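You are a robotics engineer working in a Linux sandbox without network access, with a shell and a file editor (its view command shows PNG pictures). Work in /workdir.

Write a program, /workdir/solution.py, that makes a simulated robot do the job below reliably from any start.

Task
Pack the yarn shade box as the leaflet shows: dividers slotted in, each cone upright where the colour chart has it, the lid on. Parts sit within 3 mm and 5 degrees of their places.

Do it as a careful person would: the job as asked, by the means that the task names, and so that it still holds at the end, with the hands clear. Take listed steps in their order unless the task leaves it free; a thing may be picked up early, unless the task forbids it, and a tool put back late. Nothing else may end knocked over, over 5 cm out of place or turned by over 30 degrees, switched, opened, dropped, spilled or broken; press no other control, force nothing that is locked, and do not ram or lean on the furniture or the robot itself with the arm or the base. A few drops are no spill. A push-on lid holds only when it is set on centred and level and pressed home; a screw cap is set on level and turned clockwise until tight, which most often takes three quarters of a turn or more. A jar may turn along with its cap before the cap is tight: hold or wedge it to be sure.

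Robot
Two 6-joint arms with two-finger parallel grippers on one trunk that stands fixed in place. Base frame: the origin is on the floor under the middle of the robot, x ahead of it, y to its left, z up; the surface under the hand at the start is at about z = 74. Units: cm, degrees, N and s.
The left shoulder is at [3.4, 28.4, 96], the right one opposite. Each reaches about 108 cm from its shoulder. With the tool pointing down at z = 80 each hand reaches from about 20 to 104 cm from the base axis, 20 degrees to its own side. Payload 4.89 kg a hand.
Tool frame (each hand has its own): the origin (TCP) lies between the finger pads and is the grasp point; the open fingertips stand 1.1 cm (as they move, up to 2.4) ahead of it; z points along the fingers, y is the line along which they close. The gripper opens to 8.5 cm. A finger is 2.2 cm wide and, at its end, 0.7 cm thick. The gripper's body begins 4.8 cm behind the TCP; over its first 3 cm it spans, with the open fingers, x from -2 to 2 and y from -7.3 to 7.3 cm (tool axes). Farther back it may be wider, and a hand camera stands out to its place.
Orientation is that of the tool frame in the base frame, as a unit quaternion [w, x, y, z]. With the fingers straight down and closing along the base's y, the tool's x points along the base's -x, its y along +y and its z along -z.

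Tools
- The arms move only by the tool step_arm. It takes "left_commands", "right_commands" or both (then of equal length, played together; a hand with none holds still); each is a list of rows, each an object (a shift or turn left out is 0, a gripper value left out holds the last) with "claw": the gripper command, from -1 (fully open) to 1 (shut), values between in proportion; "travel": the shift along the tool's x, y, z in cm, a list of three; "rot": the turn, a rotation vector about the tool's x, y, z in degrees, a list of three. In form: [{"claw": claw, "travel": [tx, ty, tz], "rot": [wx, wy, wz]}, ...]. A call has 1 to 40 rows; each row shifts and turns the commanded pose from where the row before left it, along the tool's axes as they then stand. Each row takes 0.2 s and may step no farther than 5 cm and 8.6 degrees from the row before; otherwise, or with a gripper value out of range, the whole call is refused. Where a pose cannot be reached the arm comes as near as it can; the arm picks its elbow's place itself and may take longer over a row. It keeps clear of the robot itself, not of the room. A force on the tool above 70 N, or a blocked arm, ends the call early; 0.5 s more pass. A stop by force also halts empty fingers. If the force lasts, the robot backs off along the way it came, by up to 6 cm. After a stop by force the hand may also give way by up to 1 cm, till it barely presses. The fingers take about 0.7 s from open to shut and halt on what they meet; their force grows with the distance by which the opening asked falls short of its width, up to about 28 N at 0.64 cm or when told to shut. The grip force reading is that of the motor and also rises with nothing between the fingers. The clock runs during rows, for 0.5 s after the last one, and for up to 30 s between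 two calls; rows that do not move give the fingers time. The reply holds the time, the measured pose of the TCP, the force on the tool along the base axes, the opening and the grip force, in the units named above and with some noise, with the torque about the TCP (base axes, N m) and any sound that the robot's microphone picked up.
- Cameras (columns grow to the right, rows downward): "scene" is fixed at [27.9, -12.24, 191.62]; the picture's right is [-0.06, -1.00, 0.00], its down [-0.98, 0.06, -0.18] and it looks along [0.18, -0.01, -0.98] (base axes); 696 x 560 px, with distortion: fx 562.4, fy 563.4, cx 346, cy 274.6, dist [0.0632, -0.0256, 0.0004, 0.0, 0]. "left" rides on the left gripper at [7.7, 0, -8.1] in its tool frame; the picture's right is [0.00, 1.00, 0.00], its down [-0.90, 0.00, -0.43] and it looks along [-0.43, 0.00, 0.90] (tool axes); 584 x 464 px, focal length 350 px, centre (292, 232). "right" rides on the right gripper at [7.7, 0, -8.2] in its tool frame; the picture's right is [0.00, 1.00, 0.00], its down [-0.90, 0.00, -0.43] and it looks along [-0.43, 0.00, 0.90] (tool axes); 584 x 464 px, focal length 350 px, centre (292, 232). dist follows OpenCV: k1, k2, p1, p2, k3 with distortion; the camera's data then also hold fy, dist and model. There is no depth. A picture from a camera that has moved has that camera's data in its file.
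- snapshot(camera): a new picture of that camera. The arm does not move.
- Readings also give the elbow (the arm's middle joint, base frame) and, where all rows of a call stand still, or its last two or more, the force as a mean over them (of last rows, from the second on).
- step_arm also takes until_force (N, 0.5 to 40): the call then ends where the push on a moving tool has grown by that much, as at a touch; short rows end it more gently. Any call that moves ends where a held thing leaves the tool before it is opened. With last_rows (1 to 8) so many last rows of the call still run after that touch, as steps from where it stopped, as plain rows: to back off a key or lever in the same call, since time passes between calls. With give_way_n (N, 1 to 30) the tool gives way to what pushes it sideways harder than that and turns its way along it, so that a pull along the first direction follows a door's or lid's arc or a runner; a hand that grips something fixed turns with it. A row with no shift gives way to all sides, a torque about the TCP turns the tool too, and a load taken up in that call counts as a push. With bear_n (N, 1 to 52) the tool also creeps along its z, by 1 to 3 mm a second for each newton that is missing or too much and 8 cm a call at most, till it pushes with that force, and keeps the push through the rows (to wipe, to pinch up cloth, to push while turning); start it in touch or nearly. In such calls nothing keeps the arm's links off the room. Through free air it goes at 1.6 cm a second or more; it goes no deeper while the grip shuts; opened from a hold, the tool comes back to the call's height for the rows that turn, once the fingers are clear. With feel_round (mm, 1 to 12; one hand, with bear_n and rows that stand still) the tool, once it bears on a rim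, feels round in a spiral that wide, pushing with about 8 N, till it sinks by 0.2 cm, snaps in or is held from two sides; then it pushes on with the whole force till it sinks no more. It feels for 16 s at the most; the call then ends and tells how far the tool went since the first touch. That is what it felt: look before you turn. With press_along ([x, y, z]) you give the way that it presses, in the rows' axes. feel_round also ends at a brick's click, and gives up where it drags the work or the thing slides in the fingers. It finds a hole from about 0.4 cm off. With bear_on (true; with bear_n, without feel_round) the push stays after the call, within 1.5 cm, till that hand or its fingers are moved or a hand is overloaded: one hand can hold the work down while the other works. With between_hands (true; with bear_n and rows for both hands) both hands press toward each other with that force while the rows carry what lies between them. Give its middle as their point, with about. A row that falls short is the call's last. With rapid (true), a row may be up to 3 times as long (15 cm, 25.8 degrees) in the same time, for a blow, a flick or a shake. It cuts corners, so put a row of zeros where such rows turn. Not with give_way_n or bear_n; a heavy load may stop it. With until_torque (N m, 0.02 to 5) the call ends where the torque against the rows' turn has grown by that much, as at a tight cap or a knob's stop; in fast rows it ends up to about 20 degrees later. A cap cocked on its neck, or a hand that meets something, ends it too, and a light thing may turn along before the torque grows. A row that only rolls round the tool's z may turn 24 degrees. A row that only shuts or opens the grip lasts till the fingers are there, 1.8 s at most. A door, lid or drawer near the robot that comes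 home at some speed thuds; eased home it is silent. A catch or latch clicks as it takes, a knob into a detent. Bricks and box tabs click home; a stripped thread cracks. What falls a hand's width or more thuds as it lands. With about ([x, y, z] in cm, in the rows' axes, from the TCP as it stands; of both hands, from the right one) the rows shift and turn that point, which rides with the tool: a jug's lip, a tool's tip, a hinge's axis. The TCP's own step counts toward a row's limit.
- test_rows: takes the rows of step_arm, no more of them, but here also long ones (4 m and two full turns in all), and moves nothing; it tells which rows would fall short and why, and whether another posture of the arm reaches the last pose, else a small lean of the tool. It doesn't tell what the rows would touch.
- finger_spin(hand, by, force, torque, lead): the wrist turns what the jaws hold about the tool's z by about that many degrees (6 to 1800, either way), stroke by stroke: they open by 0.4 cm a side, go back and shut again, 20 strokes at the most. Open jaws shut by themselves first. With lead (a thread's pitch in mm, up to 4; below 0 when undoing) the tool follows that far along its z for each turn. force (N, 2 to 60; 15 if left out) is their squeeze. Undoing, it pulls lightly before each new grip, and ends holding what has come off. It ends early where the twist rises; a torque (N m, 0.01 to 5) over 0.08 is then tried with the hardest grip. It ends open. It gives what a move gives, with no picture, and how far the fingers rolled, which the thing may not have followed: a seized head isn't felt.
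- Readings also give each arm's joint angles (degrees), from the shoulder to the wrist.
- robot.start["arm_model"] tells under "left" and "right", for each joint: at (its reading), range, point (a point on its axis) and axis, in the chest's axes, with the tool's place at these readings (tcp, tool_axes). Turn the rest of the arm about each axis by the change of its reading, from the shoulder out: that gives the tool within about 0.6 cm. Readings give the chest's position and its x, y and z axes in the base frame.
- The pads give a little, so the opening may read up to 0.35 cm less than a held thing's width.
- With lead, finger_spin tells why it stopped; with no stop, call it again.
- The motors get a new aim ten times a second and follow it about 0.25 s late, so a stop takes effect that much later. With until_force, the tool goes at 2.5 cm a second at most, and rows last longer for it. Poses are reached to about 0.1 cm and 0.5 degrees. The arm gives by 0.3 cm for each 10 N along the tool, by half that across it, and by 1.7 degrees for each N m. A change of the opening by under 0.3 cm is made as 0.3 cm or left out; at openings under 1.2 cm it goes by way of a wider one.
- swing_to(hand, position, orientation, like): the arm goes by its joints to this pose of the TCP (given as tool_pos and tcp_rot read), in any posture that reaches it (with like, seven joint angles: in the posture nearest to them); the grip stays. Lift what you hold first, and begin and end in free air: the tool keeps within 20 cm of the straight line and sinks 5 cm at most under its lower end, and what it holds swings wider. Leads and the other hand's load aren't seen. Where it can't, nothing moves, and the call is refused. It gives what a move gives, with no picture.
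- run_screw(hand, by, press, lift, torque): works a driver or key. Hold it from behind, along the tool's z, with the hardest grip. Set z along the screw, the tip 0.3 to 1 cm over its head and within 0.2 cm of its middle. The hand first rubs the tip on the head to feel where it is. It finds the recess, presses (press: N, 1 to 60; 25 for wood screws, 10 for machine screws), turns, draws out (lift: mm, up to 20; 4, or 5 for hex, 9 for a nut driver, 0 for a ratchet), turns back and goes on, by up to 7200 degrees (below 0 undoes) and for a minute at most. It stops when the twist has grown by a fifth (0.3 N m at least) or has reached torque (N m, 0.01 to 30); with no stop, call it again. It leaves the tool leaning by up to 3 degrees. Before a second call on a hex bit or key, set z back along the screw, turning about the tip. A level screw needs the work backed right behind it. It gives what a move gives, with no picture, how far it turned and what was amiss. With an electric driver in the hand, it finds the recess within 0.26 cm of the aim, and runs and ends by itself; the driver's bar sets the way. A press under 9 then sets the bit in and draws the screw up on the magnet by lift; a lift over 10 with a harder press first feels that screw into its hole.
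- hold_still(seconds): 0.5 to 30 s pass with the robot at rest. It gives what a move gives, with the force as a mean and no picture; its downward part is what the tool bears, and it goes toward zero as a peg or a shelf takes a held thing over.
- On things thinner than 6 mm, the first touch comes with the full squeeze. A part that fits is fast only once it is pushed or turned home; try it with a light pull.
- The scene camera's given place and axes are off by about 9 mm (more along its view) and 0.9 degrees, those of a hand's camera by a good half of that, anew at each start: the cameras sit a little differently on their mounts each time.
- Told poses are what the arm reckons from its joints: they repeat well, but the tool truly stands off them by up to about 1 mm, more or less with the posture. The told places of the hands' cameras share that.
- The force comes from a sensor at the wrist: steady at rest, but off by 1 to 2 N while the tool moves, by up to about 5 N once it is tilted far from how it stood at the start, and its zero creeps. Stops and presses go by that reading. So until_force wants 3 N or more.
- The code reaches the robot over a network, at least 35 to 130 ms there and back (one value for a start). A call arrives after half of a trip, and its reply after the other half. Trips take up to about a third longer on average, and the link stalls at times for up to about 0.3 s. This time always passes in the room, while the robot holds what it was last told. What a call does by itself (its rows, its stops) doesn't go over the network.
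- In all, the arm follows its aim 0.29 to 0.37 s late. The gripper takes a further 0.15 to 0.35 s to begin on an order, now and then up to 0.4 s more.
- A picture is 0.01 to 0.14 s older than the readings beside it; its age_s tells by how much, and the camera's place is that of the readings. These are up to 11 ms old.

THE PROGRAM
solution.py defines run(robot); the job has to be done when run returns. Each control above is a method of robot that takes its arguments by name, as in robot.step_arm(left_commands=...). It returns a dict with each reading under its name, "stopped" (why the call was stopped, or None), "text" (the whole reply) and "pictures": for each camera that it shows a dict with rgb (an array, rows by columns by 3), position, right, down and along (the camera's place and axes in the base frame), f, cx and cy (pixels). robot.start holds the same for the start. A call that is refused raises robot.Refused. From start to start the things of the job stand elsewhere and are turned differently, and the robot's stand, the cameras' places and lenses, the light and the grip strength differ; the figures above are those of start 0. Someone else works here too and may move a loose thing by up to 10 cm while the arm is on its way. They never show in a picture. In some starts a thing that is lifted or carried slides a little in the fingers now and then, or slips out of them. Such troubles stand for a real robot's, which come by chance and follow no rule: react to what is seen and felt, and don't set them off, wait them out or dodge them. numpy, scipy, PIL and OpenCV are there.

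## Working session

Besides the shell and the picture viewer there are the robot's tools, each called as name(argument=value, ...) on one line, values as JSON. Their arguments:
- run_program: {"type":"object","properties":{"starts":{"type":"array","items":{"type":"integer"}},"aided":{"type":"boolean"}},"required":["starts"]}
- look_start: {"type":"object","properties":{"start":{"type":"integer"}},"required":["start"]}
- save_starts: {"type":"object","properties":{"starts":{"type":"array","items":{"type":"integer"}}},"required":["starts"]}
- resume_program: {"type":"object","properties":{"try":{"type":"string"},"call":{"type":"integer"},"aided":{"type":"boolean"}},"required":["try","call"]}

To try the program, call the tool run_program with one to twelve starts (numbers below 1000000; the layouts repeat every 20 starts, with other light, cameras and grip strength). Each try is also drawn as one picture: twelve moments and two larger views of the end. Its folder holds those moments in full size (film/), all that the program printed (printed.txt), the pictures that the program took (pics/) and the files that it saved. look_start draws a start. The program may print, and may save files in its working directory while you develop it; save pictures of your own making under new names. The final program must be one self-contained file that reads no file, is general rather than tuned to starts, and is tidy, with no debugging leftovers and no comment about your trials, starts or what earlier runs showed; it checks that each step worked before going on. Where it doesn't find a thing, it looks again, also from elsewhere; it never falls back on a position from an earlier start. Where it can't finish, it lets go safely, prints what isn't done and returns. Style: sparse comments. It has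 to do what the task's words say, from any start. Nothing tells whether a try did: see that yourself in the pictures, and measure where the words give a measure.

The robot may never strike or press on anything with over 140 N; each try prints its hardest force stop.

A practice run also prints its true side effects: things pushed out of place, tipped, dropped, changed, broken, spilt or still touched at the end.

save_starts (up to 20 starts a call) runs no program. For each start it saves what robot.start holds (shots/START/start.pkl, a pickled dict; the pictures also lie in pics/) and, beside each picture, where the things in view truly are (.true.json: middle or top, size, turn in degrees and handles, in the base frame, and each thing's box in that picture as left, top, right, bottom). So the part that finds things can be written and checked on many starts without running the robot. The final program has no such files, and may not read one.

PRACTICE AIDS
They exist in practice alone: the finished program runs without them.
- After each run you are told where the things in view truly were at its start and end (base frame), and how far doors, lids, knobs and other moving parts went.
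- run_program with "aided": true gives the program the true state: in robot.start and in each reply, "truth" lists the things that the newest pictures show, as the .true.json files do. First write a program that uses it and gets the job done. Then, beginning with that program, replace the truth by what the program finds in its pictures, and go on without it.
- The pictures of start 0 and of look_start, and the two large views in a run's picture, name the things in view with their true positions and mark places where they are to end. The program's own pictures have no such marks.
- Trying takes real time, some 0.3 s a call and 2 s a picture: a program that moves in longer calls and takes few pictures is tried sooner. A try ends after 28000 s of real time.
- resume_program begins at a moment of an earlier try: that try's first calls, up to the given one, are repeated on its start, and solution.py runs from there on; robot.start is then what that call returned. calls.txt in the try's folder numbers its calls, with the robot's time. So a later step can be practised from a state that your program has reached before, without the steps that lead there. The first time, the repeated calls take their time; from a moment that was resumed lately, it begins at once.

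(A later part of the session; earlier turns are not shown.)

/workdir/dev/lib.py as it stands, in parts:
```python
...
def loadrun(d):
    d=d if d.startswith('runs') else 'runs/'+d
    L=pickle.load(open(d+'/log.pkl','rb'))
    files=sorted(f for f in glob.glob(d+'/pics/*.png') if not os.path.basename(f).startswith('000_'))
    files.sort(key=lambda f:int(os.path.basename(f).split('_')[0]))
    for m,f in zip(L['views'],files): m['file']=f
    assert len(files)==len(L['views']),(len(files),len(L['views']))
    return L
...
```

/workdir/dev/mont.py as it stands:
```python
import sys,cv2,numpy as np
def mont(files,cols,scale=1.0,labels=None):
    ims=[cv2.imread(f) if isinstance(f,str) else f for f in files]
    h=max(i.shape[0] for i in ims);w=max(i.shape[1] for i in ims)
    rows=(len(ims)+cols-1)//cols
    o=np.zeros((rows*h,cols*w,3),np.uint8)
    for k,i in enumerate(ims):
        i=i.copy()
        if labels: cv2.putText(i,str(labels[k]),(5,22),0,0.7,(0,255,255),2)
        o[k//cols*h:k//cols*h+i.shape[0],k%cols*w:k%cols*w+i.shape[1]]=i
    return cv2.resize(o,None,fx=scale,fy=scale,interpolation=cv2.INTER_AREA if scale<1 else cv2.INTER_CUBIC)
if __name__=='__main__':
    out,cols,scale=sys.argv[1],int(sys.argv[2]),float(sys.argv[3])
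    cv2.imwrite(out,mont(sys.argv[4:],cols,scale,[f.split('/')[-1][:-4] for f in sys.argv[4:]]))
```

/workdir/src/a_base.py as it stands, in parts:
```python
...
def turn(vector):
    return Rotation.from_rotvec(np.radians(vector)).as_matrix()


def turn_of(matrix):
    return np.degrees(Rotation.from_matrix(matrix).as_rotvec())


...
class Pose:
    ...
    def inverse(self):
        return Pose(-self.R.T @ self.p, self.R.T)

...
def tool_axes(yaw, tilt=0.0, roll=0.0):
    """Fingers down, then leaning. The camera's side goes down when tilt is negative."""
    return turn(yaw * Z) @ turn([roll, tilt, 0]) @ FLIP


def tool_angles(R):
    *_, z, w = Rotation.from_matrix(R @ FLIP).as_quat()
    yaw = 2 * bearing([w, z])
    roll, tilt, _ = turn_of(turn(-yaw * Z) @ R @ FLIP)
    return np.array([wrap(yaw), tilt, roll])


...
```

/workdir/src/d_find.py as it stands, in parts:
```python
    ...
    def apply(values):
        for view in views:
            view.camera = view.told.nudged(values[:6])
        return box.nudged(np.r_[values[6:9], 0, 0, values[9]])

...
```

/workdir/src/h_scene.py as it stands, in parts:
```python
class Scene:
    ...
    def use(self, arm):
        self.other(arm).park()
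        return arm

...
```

View /workdir/dev/a.png

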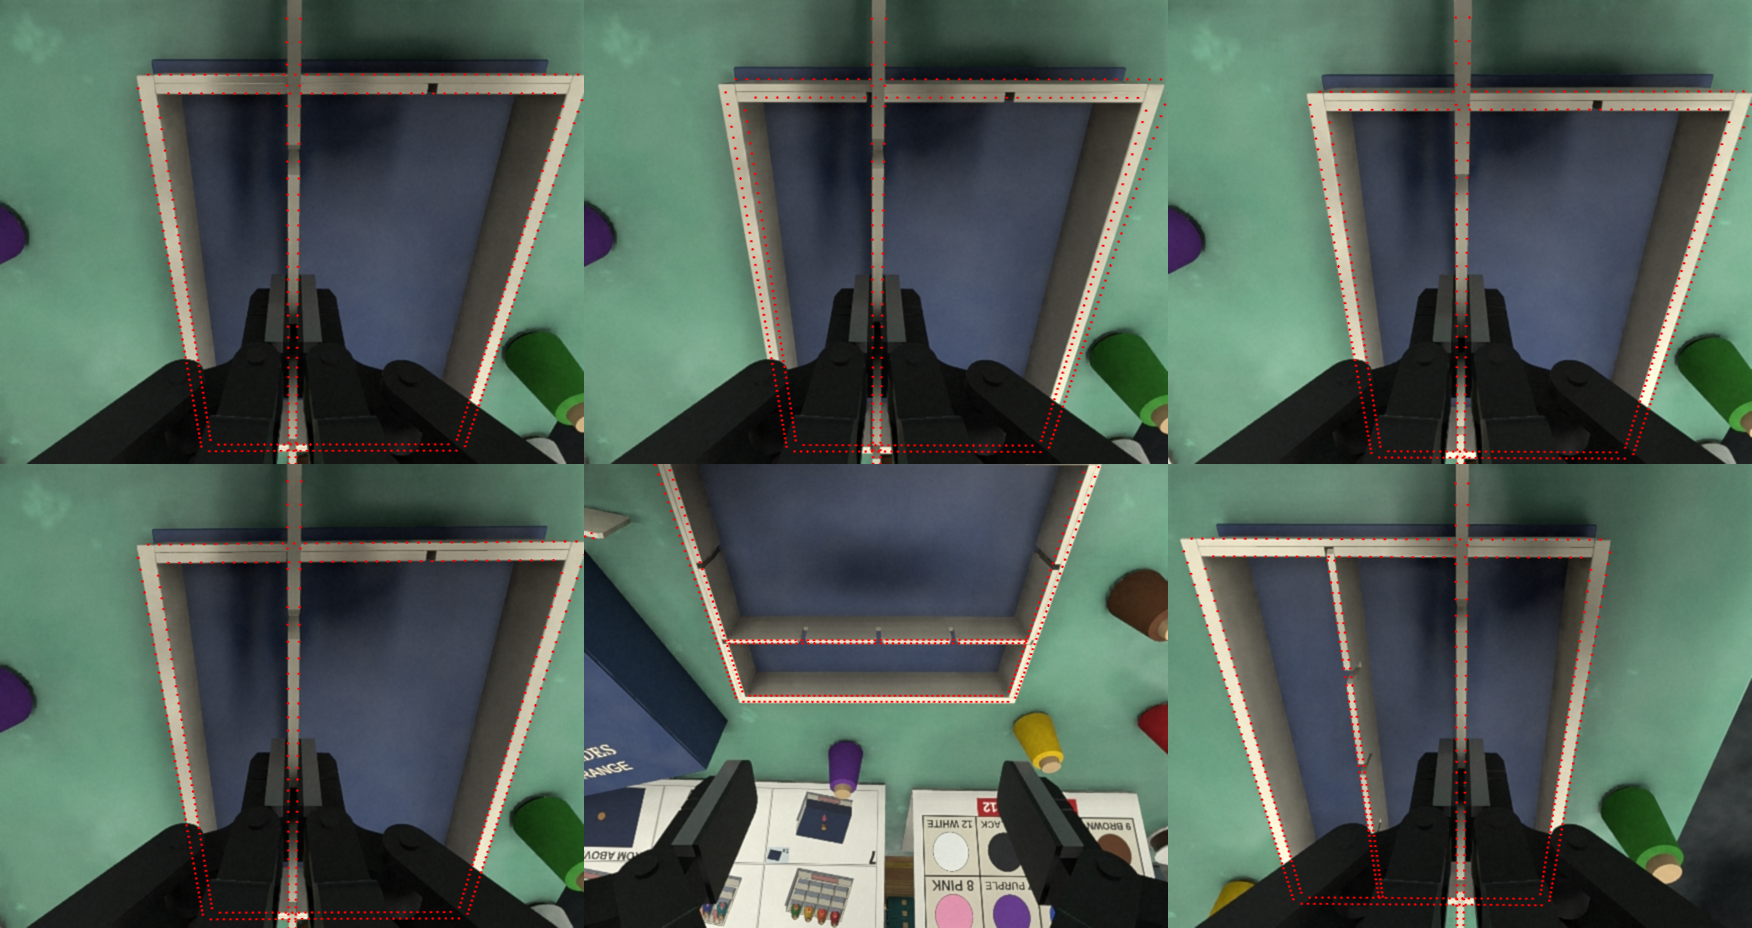

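```bash
cd /workdir; cat > dev/t22.py <<'E'
from lib import *
L=loadrun(sys.argv[1]); t0,t1=float(sys.argv[2]),float(sys.argv[3])
ref=None
for c in L['calls']:
    if t0<c['time']<t1:
        w,*q=c['right_tcp_rot']; P=Pose(c['right_tool_pos'],Rotation.from_quat([*q,w]).as_matrix())
        if ref is None: ref=Pose(P.p,tool_axes(tool_angles(P.R)[0]))
        d=ref.inverse()@P
        f=np.array(c.get('right_mean force',c['right_force'])); m=np.array(c['right_moment'])
        print('%.1f'%c['time'],d.p.round(2),turn_of(d.R).round(2),'F',(f@ref.R).round(1),'M',(m@ref.R).round(2))
print(c.keys())
E
python3 dev/t22.py 010_start1 92 128; grep -n -A22 "def ease_in" old/*.py | head -40
```

```text
92.5 [0. 0. 0.] [0.07 0.25 0.  ] F [ 0.2 -0.4  0.1] M [-0.05 -0.05  0.01]
93.8 [-0.    0.03  1.77] [-0.    0.16  0.  ] F [ 0.  -0.2  0.1] M [-0.04 -0.01 -0.01]
95.3 [-0.05 -0.06  2.13] [-0.    0.16  0.  ] F [ 0.  -0.1 -0. ] M [-0.05 -0.01  0.01]
96.7 [ 0.05 -0.15  2.16] [ 0.1  -0.57  0.08] F [0.  0.6 0.2] M [ 0.1  -0.04  0.01]
98.2 [0.02 0.05 2.09] [-0.    0.16  0.08] F [ 0.3 -0.1  0.3] M [ 0.03 -0.04  0.01]
99.6 [-0.04 -0.04  2.08] [-0.    0.16 -0.41] F [ 0.3 -0.3  0.1] M [-0.06 -0.06  0.02]
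100.8 [-0.05 -0.03  2.37] [-0.    0.16  0.08] F [ 0.2 -0.2  0.3] M [-0.04 -0.02  0.  ]
102.1 [-0.04 -0.05  2.6 ] [-0.    0.16  0.08] F [ 0.1 -0.2  0.3] M [-0.06 -0.01  0.  ]
103.4 [-0.04 -0.06  2.89] [-0.    0.16  0.08] F [-0.   0.1 -0.3] M [-0.01 -0.03  0.01]
104.6 [-0.02 -0.08  3.03] [ 0.   -0.16  0.08] F [ 0.8  0.4 -2. ] M [-0.02 -0.26 -0.02]
105.9 [ 0.   -0.01  3.05] [ 0.09 -0.24  0.16] F [-0.1 -0.1 -2.1] M [ 0.08 -0.34  0.01]
107.1 [ 0.04 -0.14  3.12] [-0.08 -0.08  0.08] F [ 0.6  1.9 -2.2] M [ 0.09 -0.07 -0.02]
108.4 [-0.07  0.1   3.12] [-0.08 -0.08  0.  ] F [-0.2 -0.6  0.1] M [-0.    0.04 -0.08]
109.6 [0.02 0.16 3.28] [-0.15 -0.49  0.  ] F [ 0.5 -0.4 -2. ] M [-0.05 -0.27 -0.06]
110.9 [0.02 0.16 3.29] [-0.15 -0.49  0.  ] F [ 0.9 -0.  -2.2] M [-0.04 -0.22 -0.06]
112.1 [0.   0.   3.34] [-0.15 -0.49  0.  ] F [ 0.5  1.3 -1.7] M [-0.06 -0.25 -0.03]
113.4 [-0.03  0.3   3.32] [-0.07 -0.25  0.  ] F [ 0.9 -0.4 -0.6] M [ 0.05 -0.12 -0.04]
114.6 [-0.01  0.28  3.52] [-0.07 -0.57  0.  ] F [ 0.9  0.5 -2.6] M [ 0.04 -0.33 -0.06]
115.9 [-0.02  0.43  3.56] [-0.07 -0.41  0.08] F [ 1.2 -1.  -2. ] M [ 0.02 -0.22 -0.02]
117.2 [-0.    0.24  3.6 ] [-0.15 -0.33  0.08] F [ 0.6  1.2 -0.7] M [-0.01 -0.14  0.  ]
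118.4 [-0.    0.2   3.74] [-0.07 -0.57  0.08] F [ 1.4  0.9 -2.1] M [ 0.03 -0.37 -0.02]
119.7 [0.02 0.24 3.76] [ 0.02 -0.65  0.08] F [-0.5 -0.7 -1.9] M [ 0.02 -0.34  0.03]
121.0 [0.02 0.18 3.79] [-0.31 -0.49  0.08] F [ 0.6  2.3 -2.8] M [-0.03 -0.32 -0.01]
122.2 [0.02 0.32 3.83] [ 0.09 -0.4   0.08] F [ 1.5 -1.  -1.7] M [ 0.03 -0.25  0.02]
123.5 [-0.02  0.01  3.89] [-0.08 -0.08  0.16] F [0.4 0.8 0.1] M [ 0.02 -0.01  0.03]
124.7 [0.01 0.   4.07] [-0.07 -0.25  0.16] F [0.7 0.8 0.1] M [ 0.11 -0.08  0.04]
126.0 [-0.01  0.01  4.39] [-0.08 -0.08  0.08] F [0.3 0.3 0. ] M [ 0.01 -0.09 -0.01]
127.2 [-0.01  0.01  4.58] [-0.08 -0.08  0.08] F [ 0.1  0.4 -0.2] M [ 0.02 -0.03  0.02]
dict_keys(['stopped', 'text', 'time', 'left_tool_pos', 'left_tcp_rot', 'left_force', 'left_moment', 'left_grip_width', 'left_grip_force', 'left_joint angles', 'left_elbow', 'right_tool_pos', 'right_tcp_rot', 'right_force', 'right_moment', 'right_grip_width', 'right_grip_force', 'right_joint angles', 'right_elbow', "right joints allow a turn about the tool's z of", 'chest position', 'chest axes'])
```

```bash
cd /workdir; grep -n -E " (8[5-9]|9[0-3])\.[0-9]" runs/010_start1/calls.txt | head -20 | cut -c1-200; head -5 runs/010_start1/calls.txt | cut -c1-200
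cat > solution.py <<'E'
import numpy as np, pickle
from scipy.spatial.transform import Rotation as Ro
def run(robot):
    rng=np.random.default_rng(0)
    log=[]
    P=np.zeros(3); R=Ro.identity()
    def go(seq,tag):
        nonlocal P,R
        rows=[]
        for p,r in seq:
            r=Ro.from_rotvec(np.radians(r))
            rows.append({"travel":R.inv().apply(p-P).tolist(),"rot":np.degrees((R.inv()*r).as_rotvec()).tolist()})
            P,R=np.array(p,float),r
        o=robot.step_arm(right_commands=rows)
        log.append((tag,P.copy(),np.degrees(R.as_rotvec()),{k:v for k,v in o.items() if k not in('pictures','truth')}))
    Z=np.array([0,0,1.]); O=np.zeros(3)
    for k in range(14):
        p=k*0.25*Z-3*Z; go([(p,O)]*3,'down')
    for k in range(14):
        p=k*0.12*Z-2*Z; go([(p,O)]*3,'fine')
    for up in (0.3,0.6,1.2):
        for k in range(16):
            p=rng.uniform(-.15,.15,3)*[1,1,0]; r=rng.uniform(-.3,.3,3)*[0,1,1]
            go([(p-up*Z,r)]+[(p,r)]*3,'up%.1f'%up)
    for k in range(16):
        p=rng.uniform(-.15,.15,3)*[1,1,0]; r=rng.uniform(-.3,.3,3)*[0,1,1]
        go([(p-.6*Z,r)]*3+[(p-.3*Z,r)]+[(p,r)]*3,'dwell')
    pickle.dump(log,open('exp.pkl','wb'))
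E
```

```text
47:47 86.0 s step_arm
48:48 87.5 s step_arm
49:49 91.5 s step_arm
50:50 91.6 s snapshot
51:51 92.5 s step_arm
52:52 93.8 s step_arm
1 3.5 s step_arm
2 6.6 s step_arm
3 6.6 s snapshot
4 10.6 s step_arm
5 10.7 s snapshot
```

resume_program(try="010_start1", call=51)

```text
start 1: the program ran to its end; ended at 231 s after 92 calls; force stops 0; side effects: sb long0 is still touched; picture: runs/011_start1/film.png
truly, at the start (base frame, cm): shade box middle [67.7, 5.3, 76.2], turned -87.0 degrees; long divider middle [59.9, -22.6, 76.4], turned -98.0 degrees; long divider middle [62.9, -23.0, 76.4], turned -98.0 degrees; short divider middle [51.0, -21.2, 76.4], turned -98.0 degrees; short divider middle [54.0, -21.7, 76.4], turned -98.0 degrees; short divider middle [57.0, -22.1, 76.4], turned -98.0 degrees; sample cone middle [81.2, 36.6, 77.0], turned -170.0 degrees; sample cone middle [59.7, 39.8, 77.0], turned -108.0 degrees; sample cone middle [83.2, 23.5, 77.0], turned -69.0 degrees; sample cone middle [52.4, 11.3, 77.0], turned -20.0 degrees; sample cone middle [70.9, 34.3, 77.0], turned -65.0 degrees; sample cone middle [56.2, 26.6, 77.0], turned -98.0 degrees; sample cone middle [89.0, 3.3, 77.0], turned 59.0 degrees; sample cone middle [69.2, 47.7, 77.0], turned 17.0 degrees; sample cone middle [67.8, 26.2, 77.0], turned 127.0 degrees; sample cone middle [82.1, 46.3, 77.0], turned -124.0 degrees
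truly, at the end (base frame, cm): shade box middle [67.7, 5.3, 76.2], turned -87.0 degrees; long divider middle [70.5, 5.4, 83.1], turned -87.0 degrees; sample cone middle [81.2, 36.6, 77.0], turned -170.0 degrees; sample cone middle [59.7, 39.8, 77.0], turned -108.0 degrees; sample cone middle [83.2, 23.5, 77.0], turned -69.0 degrees; sample cone middle [52.4, 11.3, 77.0], turned -20.0 degrees; sample cone middle [70.9, 34.3, 77.0], turned -65.0 degrees; sample cone middle [56.2, 26.6, 77.0], turned -98.0 degrees; sample cone middle [89.0, 3.3, 77.0], turned 59.0 degrees; sample cone middle [69.2, 47.7, 77.0], turned 17.0 degrees; sample cone middle [67.8, 26.2, 77.0], turned 127.0 degrees; sample cone middle [82.1, 46.3, 77.0], turned -124.0 degrees; sample cone middle [49.0, 36.4, 77.0], turned 135.0 degrees; sample cone middle [48.4, 22.8, 77.0], turned -128.0 degrees; box lid middle [80.2, -24.4, 78.5], turned -69.0 degrees; leaflet middle [105.0, -12.4, 87.3], turned -89.0 degrees
```

```bash
cd /workdir; cat > dev/t23.py <<'E'
from lib import *
log=pickle.load(open(sys.argv[1],'rb'))
ref=None; rows=[]
for tag,p,r,c in log:
    w,*q=c['right_tcp_rot']; P=Pose(c['right_tool_pos'],Rotation.from_quat([*q,w]).as_matrix())
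    if ref is None: ref=P@Pose(p,turn(r)).inverse()
    d=ref.inverse()@P
    rows.append((tag,np.r_[d.p-p,turn_of(d.R)-r],np.array(c['right_joint angles'])))
for tag in dict.fromkeys(t for t,*_ in rows):
    E=np.array([e for t,e,_ in rows if t==tag]); print(tag,'mean',E.mean(0).round(2),'sd',E.std(0).round(3),'max',np.abs(E-np.median(E,0)).max(0).round(2))
for t,e,j in rows[:45]: print(t,e.round(2),j)
E
python3 dev/t23.py runs/011_start1/exp.pkl
```

```text
down mean [-0.   -0.01 -0.06  0.    0.    0.  ] sd [0.01  0.014 0.031 0.    0.    0.   ] max [0.02 0.03 0.06 0.   0.   0.  ]
fine mean [-0.   -0.01 -0.07  0.    0.    0.  ] sd [0.015 0.011 0.025 0.    0.    0.   ] max [0.03 0.02 0.05 0.   0.   0.  ]
up0.3 mean [-0.01 -0.03 -0.05  0.08 -0.06 -0.17] sd [0.03  0.019 0.026 0.035 0.152 0.144] max [0.06 0.05 0.05 0.08 0.35 0.33]
up0.6 mean [ 0.   -0.04 -0.05  0.05 -0.06 -0.22] sd [0.009 0.029 0.021 0.041 0.159 0.127] max [0.02 0.06 0.04 0.08 0.24 0.28]
up1.2 mean [ 0.04 -0.04 -0.05  0.13 -0.19 -0.18] sd [0.026 0.024 0.024 0.083 0.136 0.114] max [0.07 0.05 0.05 0.25 0.27 0.25]
dwell mean [ 0.04 -0.01 -0.05  0.15 -0.13 -0.13] sd [0.037 0.026 0.028 0.034 0.161 0.145] max [0.08 0.05 0.05 0.08 0.32 0.28]
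down [-0.  0. -0.  0.  0.  0.] [ 26.8  48.3   0.   59.6 107.8  90.2 -66.2]
down [ 0.01  0.   -0.04  0.    0.    0.  ] [ 26.8  48.4   0.   59.7 108.1  90.2 -66.2]
down [-0.01 -0.01 -0.1   0.    0.    0.  ] [ 26.8  48.5   0.   59.9 108.3  90.2 -66.2]
down [-0.   -0.   -0.04  0.    0.    0.  ] [ 26.8  48.6   0.   60.1 108.7  90.2 -66.2]
down [-0.   -0.   -0.06  0.    0.    0.  ] [ 26.8  48.8   0.   60.2 108.9  90.2 -66.2]
down [ 0.02 -0.02 -0.11  0.    0.    0.  ] [ 26.8  48.9   0.   60.3 109.1  90.2 -66.2]
down [-0.   -0.03 -0.06  0.    0.    0.  ] [ 26.8  49.    0.   60.5 109.5  90.2 -66.2]
down [-0.   -0.01 -0.1   0.    0.    0.  ] [ 26.8  49.1   0.   60.6 109.7  90.2 -66.2]
down [-0.   -0.03 -0.02  0.    0.    0.  ] [ 26.8  49.3   0.   60.8 110.   90.2 -66.2]
down [ 0.01  0.   -0.08  0.    0.    0.  ] [ 26.8  49.4   0.   60.9 110.3  90.2 -66.2]
down [-0.02 -0.01 -0.04  0.    0.    0.  ] [ 26.8  49.6   0.   61.1 110.6  90.2 -66.2]
down [-0.02 -0.04 -0.05  0.    0.    0.  ] [ 26.8  49.7   0.   61.2 110.8  90.2 -66.2]
down [-0.01 -0.03 -0.05  0.    0.    0.  ] [ 26.8  49.8   0.   61.3 111.1  90.2 -66.2]
down [ 0.01 -0.01 -0.08  0.    0.    0.  ] [ 26.8  50.    0.   61.4 111.3  90.2 -66.2]
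fine [-0.01 -0.03 -0.07  0.    0.    0.  ] [ 26.8  48.8   0.   60.2 108.9  90.2 -66.2]
fine [ 0.01 -0.02 -0.07  0.    0.    0.  ] [ 26.8  48.8   0.   60.3 109.   90.2 -66.2]
fine [-0.01 -0.01 -0.1   0.    0.    0.  ] [ 26.8  48.9   0.   60.3 109.1  90.2 -66.2]
fine [-0.   -0.02 -0.02  0.    0.    0.  ] [ 26.8  49.    0.   60.4 109.4  90.2 -66.2]
fine [ 0.01 -0.02 -0.04  0.    0.    0.  ] [ 26.8  49.    0.   60.5 109.5  90.2 -66.2]
fine [ 0.01  0.   -0.05  0.    0.    0.  ] [ 26.8  49.1   0.   60.6 109.6  90.2 -66.2]
fine [ 0.02 -0.01 -0.07  0.    0.    0.  ] [ 26.8  49.1   0.   60.6 109.7  90.2 -66.2]
fine [ 0.02  0.   -0.1   0.    0.    0.  ] [ 26.8  49.2   0.   60.7 109.8  90.2 -66.2]
fine [ 0.02 -0.01 -0.08  0.    0.    0.  ] [ 26.8  49.2   0.   60.8 110.   90.2 -66.2]
fine [-0.02  0.01 -0.1   0.    0.    0.  ] [ 26.8  49.3   0.   60.8 110.1  90.2 -66.2]
fine [-0.02 -0.   -0.03  0.    0.    0.  ] [ 26.8  49.4   0.   60.9 110.3  90.2 -66.2]
fine [ 0.02  0.   -0.05  0.    0.    0.  ] [ 26.8  49.4   0.   61.  110.4  90.2 -66.2]
fine [-0.02 -0.01 -0.08  0.    0.    0.  ] [ 26.8  49.5   0.   61.1 110.5  90.2 -66.2]
fine [-0.03 -0.   -0.08  0.    0.    0.  ] [ 26.8  49.5   0.   61.1 110.6  90.2 -66.2]
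up0.3 [ 0.05 -0.02 -0.03  0.   -0.19 -0.25] [ 26.7  49.8   0.   61.3 111.1  90.2 -66.3]
up0.3 [ 0.02 -0.02  0.    0.   -0.19 -0.27] [ 26.8  49.7   0.   61.6 111.3  90.2 -66.7]
up0.3 [ 0.02 -0.   -0.04  0.08 -0.13 -0.02] [ 26.7  49.9   0.   61.3 111.1  90.2 -66.3]
up0.3 [-0.02 -0.04 -0.04  0.08 -0.18 -0.09] [ 26.8  49.9   0.   61.2 111.1  90.2 -66.2]
up0.3 [-0.02 -0.04 -0.05  0.08 -0.03 -0.09] [ 26.8  49.9   0.   61.2 111.1  90.2 -66.2]
up0.3 [-0.04 -0.06 -0.06  0.08 -0.09  0.11] [ 26.8  49.9   0.   61.2 111.1  90.2 -66.2]
up0.3 [-0.07 -0.05 -0.07  0.08 -0.12  0.11] [ 26.9  49.7   0.   61.5 111.2  90.2 -66.1]
up0.3 [-0.03 -0.04 -0.    0.08  0.25 -0.07] [ 26.8  49.9   0.   61.2 111.1  90.2 -66.2]
up0.3 [ 0.03  0.02 -0.03  0.08 -0.3  -0.22] [ 26.9  49.7   0.   61.5 111.3  90.2 -66.6]
up0.3 [-0.   -0.03 -0.03  0.16  0.17 -0.22] [ 26.8  50.    0.   61.1 111.   90.2 -66.7]
up0.3 [-0.03 -0.04 -0.04  0.08  0.04 -0.18] [ 26.8  50.    0.   61.1 111.   90.2 -66.2]
up0.3 [-0.02 -0.03 -0.07  0.08 -0.16 -0.34] [ 26.9  49.7   0.   61.4 111.2  90.2 -66.1]
up0.3 [ 0.02 -0.03 -0.06  0.08  0.01 -0.38] [ 26.8  49.6   0.   61.6 111.3  90.2 -66.2]
up0.3 [ 0.03 -0.02 -0.06  0.08  0.07 -0.25] [ 26.7  49.7   0.   61.6 111.2  90.2 -66.3]
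up0.3 [-0.02 -0.05 -0.08  0.08  0.15 -0.22] [ 26.8  49.8   0.   61.4 111.1  90.2 -66.1]
up0.3 [ 0.01 -0.04 -0.1   0.08 -0.21 -0.35] [ 26.7  49.5   0.   61.8 111.3  90.2 -66.3]
up0.6 [ 0.01 -0.04 -0.09  0.08 -0.07 -0.33] [ 26.9  49.7   0.   61.5 111.2  90.2 -66.6]
```

```bash
cd /workdir; python3 - <<'E'
s=open('solution.py').read()
a=s.index("    for k in range(14):"); b=s.index("    pickle.dump")
s=s[:a]+'''    go([(O,O)]*3,'ref')
    for tag,dp,dr,n in (('rot1',(0,0,-.4),(1,1,1),1),('rot2',(0,0,-.4),(2,2,2),1),('all1',(.4,.4,-.4),(1,1,1),1),('all2',(.5,.5,-.5),(2,2,2),1),('all2dwell',(.5,.5,-.5),(2,2,2),3),('all2neg',(-.5,-.5,-.5),(-2,-2,-2),3)):
        for k in range(14):
            p=rng.uniform(-.15,.15,3)*[1,1,0]; r=rng.uniform(-.3,.3,3)*[0,1,1]
            go([(p+dp,r+dr)]*n+[(p,r)]*3,tag)
'''+s[b:]
open('solution.py','w').write(s)
E
```

```text
(no output)
```

resume_program(try="010_start1", call=51)

```text
start 1: the program ran to its end; ended at 227 s after 85 calls; force stops 0; side effects: sb long0 is still touched; picture: runs/012_start1/film.png
truly, at the start (base frame, cm): shade box middle [67.7, 5.3, 76.2], turned -87.0 degrees; long divider middle [59.9, -22.6, 76.4], turned -98.0 degrees; long divider middle [62.9, -23.0, 76.4], turned -98.0 degrees; short divider middle [51.0, -21.2, 76.4], turned -98.0 degrees; short divider middle [54.0, -21.7, 76.4], turned -98.0 degrees; short divider middle [57.0, -22.1, 76.4], turned -98.0 degrees; sample cone middle [81.2, 36.6, 77.0], turned -170.0 degrees; sample cone middle [59.7, 39.8, 77.0], turned -108.0 degrees; sample cone middle [83.2, 23.5, 77.0], turned -69.0 degrees; sample cone middle [52.4, 11.3, 77.0], turned -20.0 degrees; sample cone middle [70.9, 34.3, 77.0], turned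 -65.0 degrees; sample cone middle [56.2, 26.6, 77.0], turned -98.0 degrees; sample cone middle [89.0, 3.3, 77.0], turned 59.0 degrees; sample cone middle [69.2, 47.7, 77.0], turned 17.0 degrees; sample cone middle [67.8, 26.2, 77.0], turned 127.0 degrees; sample cone middle [82.1, 46.3, 77.0], turned -124.0 degrees
truly, at the end (base frame, cm): shade box middle [67.7, 5.3, 76.2], turned -87.0 degrees; long divider middle [70.5, 5.4, 83.0], turned -87.0 degrees; sample cone middle [81.2, 36.6, 77.0], turned -170.0 degrees; sample cone middle [59.7, 39.8, 77.0], turned -108.0 degrees; sample cone middle [83.2, 23.5, 77.0], turned -69.0 degrees; sample cone middle [52.4, 11.3, 77.0], turned -20.0 degrees; sample cone middle [70.9, 34.3, 77.0], turned -65.0 degrees; sample cone middle [69.2, 47.7, 77.0], turned 17.0 degrees; sample cone middle [67.8, 26.2, 77.0], turned 127.0 degrees; sample cone middle [82.1, 46.3, 77.0], turned -124.0 degrees; sample cone middle [49.0, 36.4, 77.0], turned 135.0 degrees; sample cone middle [48.4, 22.8, 77.0], turned -128.0 degrees; box lid middle [80.2, -24.4, 78.5], turned -69.0 degrees; leaflet middle [105.0, -12.4, 87.3], turned -89.0 degrees; colour chart middle [104.7, 27.4, 86.4], turned -88.0 degrees
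```

```bash
cd /workdir; python3 dev/t23.py runs/012_start1/exp.pkl | head -8
```

```text
ref mean [0. 0. 0. 0. 0. 0.] sd [0. 0. 0. 0. 0. 0.] max [0. 0. 0. 0. 0. 0.]
rot1 mean [-0.   -0.02  0.    0.13 -0.24 -0.1 ] sd [0.029 0.022 0.014 0.11  0.133 0.122] max [0.05 0.05 0.03 0.23 0.23 0.23]
rot2 mean [-0.   -0.05 -0.01  0.14 -0.26 -0.08] sd [0.022 0.029 0.02  0.201 0.118 0.132] max [0.05 0.08 0.05 0.48 0.25 0.29]
all1 mean [ 0.05 -0.07  0.02  0.13 -0.16 -0.09] sd [0.035 0.024 0.025 0.071 0.134 0.107] max [0.06 0.05 0.04 0.2  0.24 0.18]
all2 mean [ 0.06 -0.08  0.02  0.15 -0.12 -0.1 ] sd [0.03  0.034 0.025 0.118 0.145 0.11 ] max [0.06 0.06 0.06 0.23 0.31 0.24]
all2dwell mean [ 0.05 -0.09  0.04  0.07 -0.14 -0.08] sd [0.035 0.027 0.024 0.105 0.144 0.117] max [0.08 0.05 0.05 0.26 0.34 0.3 ]
all2neg mean [ 0.06 -0.08  0.01  0.13 -0.22 -0.23] sd [0.03  0.022 0.021 0.182 0.137 0.115] max [0.05 0.05 0.05 0.29 0.31 0.25]
ref [0. 0. 0. 0. 0. 0.] [ 26.8  49.8   0.   61.3 111.1  90.2 -66.2]
```

```bash
cd /workdir; cat > dev/t24.py <<'E'
from lib import *
import matplotlib; matplotlib.use('Agg'); import matplotlib.pyplot as plt
fig,ax=plt.subplots(2,5,figsize=(18,7))
for row,f in enumerate(('runs/011_start1/exp.pkl','runs/012_start1/exp.pkl')):
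    log=pickle.load(open(f,'rb')); ref=None; C=[];M=[]
    for tag,p,r,c in log:
        w,*q=c['right_tcp_rot']; P=Pose(c['right_tool_pos'],Rotation.from_quat([*q,w]).as_matrix())
        if ref is None: ref=P@Pose(p,turn(r)).inverse()
        Q=ref@Pose(p,turn(r))
        C.append(np.r_[Q.p[:2],turn_of(Q.R@ref.R.T)]); M.append(np.r_[P.p[:2],turn_of(P.R@ref.R.T)])
    C,M=np.array(C),np.array(M)
    for k in range(5): ax[row,k].scatter(C[:,k],M[:,k],c=np.arange(len(C)),s=12); ax[row,k].grid()
plt.tight_layout(); plt.savefig('dev/a.png',dpi=80)
E
python3 dev/t24.py
```

```text
Traceback (most recent call last):
  File "/workdir/dev/t24.py", line 2, in <module>
    import matplotlib; matplotlib.use('Agg'); import matplotlib.pyplot as plt
    ^^^^^^^^^^^^^^^^^
ModuleNotFoundError: No module named 'matplotlib'
```

View /workdir/dev/a.png

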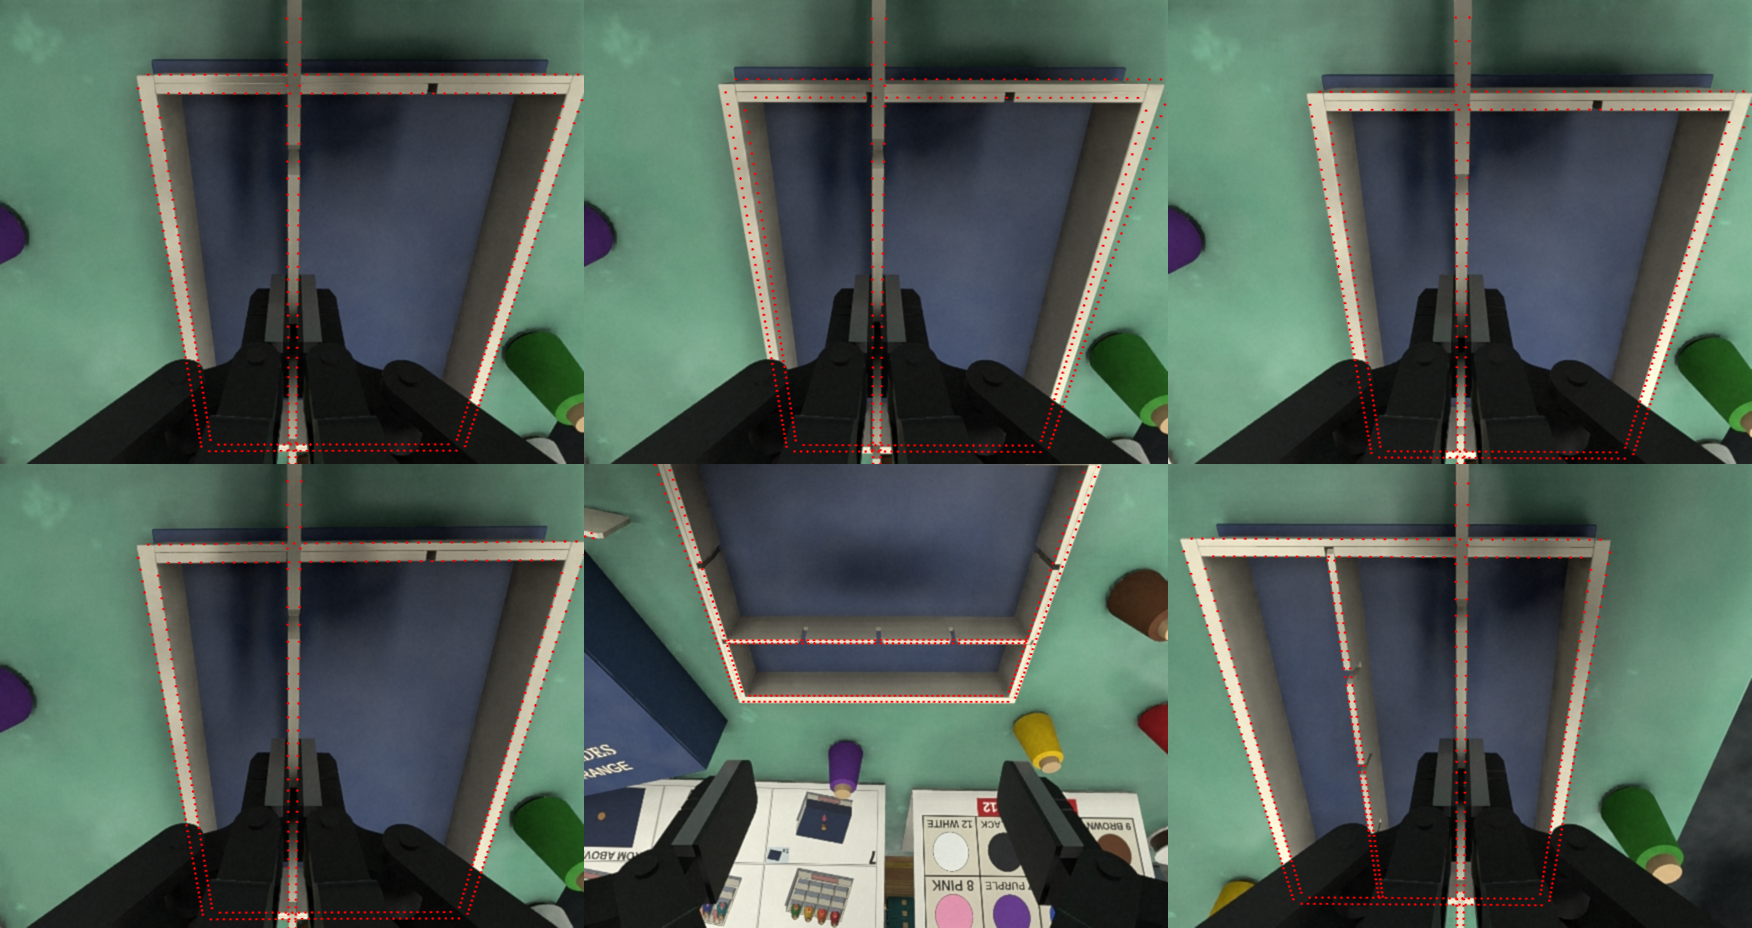

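```bash
cd /workdir; cat > dev/t24.py <<'E'
from lib import *
for row,f in enumerate(('runs/011_start1/exp.pkl','runs/012_start1/exp.pkl')):
    log=pickle.load(open(f,'rb')); ref=None; C=[];M=[];T=[]
    for tag,p,r,c in log:
        w,*q=c['right_tcp_rot']; P=Pose(c['right_tool_pos'],Rotation.from_quat([*q,w]).as_matrix())
        if ref is None: ref=P@Pose(p,turn(r)).inverse()
        Q=ref@Pose(p,turn(r))
        C.append(np.r_[Q.p[:2],turn_of(Q.R@ref.R.T)]); M.append(np.r_[P.p[:2],turn_of(P.R@ref.R.T)]); T.append(tag)
    C,M,T=np.array(C),np.array(M),np.array(T)
    for tag in (('up0.3','up1.2') if row==0 else ('all2dwell',)):
      for k in (0,1,2,4):
        c,m=C[T==tag,k],M[T==tag,k]; o=np.argsort(c); print(tag,k,' '.join('%.2f>%.2f'%(a,b) for a,b in zip(c[o]-c.mean().round(1),m[o]-c.mean().round(1))))
E
python3 dev/t24.py
```

```text
up0.3 0 -0.13>-0.10 -0.13>-0.10 -0.12>-0.08 -0.11>-0.06 -0.10>-0.11 -0.06>-0.01 -0.06>-0.04 0.03>0.05 0.03>0.07 0.05>0.10 0.05>0.09 0.06>0.10 0.08>0.10 0.10>0.14 0.11>0.14 0.16>0.16
up0.3 1 -0.12>-0.13 -0.12>-0.15 -0.09>-0.11 -0.04>0.00 -0.03>-0.07 -0.02>-0.04 -0.02>0.00 -0.01>0.02 0.01>0.08 0.02>0.00 0.03>0.06 0.04>0.08 0.07>0.07 0.07>0.09 0.09>0.12 0.13>0.10
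up0.3 2 -0.19>0.02 -0.13>0.18 -0.12>0.02 -0.09>0.10 -0.09>0.10 -0.01>0.02 -0.00>0.18 0.02>0.18 0.03>0.02 0.06>0.18 0.08>0.02 0.08>0.18 0.22>0.18 0.26>0.10 0.26>0.02 0.33>0.18
up0.3 4 -0.30>0.08 -0.27>0.08 -0.26>0.08 -0.25>0.00 -0.17>0.08 -0.14>0.08 -0.10>0.08 -0.09>0.00 -0.09>0.00 -0.07>0.00 -0.02>0.00 0.11>0.00 0.11>0.00 0.26>0.49 0.27>0.49 0.30>0.56
up1.2 0 -0.13>-0.08 -0.11>-0.06 -0.09>-0.05 -0.07>-0.07 -0.07>-0.05 -0.02>-0.01 -0.02>0.03 -0.01>0.08 0.02>0.04 0.02>0.07 0.03>0.06 0.04>0.09 0.04>0.11 0.07>0.13 0.13>0.15 0.13>0.17
up1.2 1 -0.14>-0.21 -0.13>-0.16 -0.11>-0.17 -0.10>-0.13 -0.09>-0.09 -0.07>-0.13 -0.06>-0.11 -0.04>-0.11 -0.04>-0.04 -0.01>0.01 0.01>-0.05 0.05>0.03 0.10>0.06 0.11>0.06 0.13>0.11 0.15>0.10
up1.2 2 -0.25>-0.08 -0.23>0.17 -0.19>0.17 -0.19>0.08 -0.18>0.17 -0.10>0.00 -0.00>0.17 -0.00>0.17 0.00>0.00 0.00>0.33 0.01>0.17 0.06>0.17 0.07>0.17 0.12>0.17 0.25>0.25 0.30>0.73
up1.2 4 -0.29>0.00 -0.29>-0.08 -0.17>-0.08 -0.16>0.00 -0.16>-0.08 -0.15>-0.08 -0.15>-0.08 -0.06>-0.08 0.06>0.49 0.10>0.40 0.16>0.40 0.18>0.49 0.20>0.49 0.22>0.40 0.25>0.40 0.30>0.40
all2dwell 0 -0.15>-0.09 -0.09>0.03 -0.09>0.00 -0.08>0.00 -0.07>0.03 -0.04>0.03 -0.03>0.05 -0.02>0.04 -0.01>0.05 0.02>0.14 0.05>0.13 0.09>0.23 0.13>0.26 0.14>0.27
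all2dwell 1 -0.11>-0.18 -0.07>-0.06 -0.06>-0.07 -0.06>-0.06 -0.05>-0.09 -0.03>-0.09 -0.03>-0.11 0.02>-0.03 0.04>0.02 0.06>-0.06 0.12>0.06 0.14>0.13 0.15>0.12 0.17>0.12
all2dwell 2 -0.29>-0.24 -0.27>-0.24 -0.19>-0.08 -0.19>-0.16 -0.08>-0.08 -0.05>0.25 0.03>0.41 0.09>0.17 0.14>0.49 0.15>0.16 0.18>0.41 0.25>0.65 0.26>0.33 0.29>0.32
all2dwell 4 -0.26>-0.24 -0.20>-0.08 -0.13>0.08 -0.12>0.08 -0.11>-0.00 -0.04>-0.08 -0.04>-0.00 0.06>0.24 0.09>0.24 0.09>0.32 0.16>0.08 0.19>0.00 0.20>0.24 0.29>0.40
```

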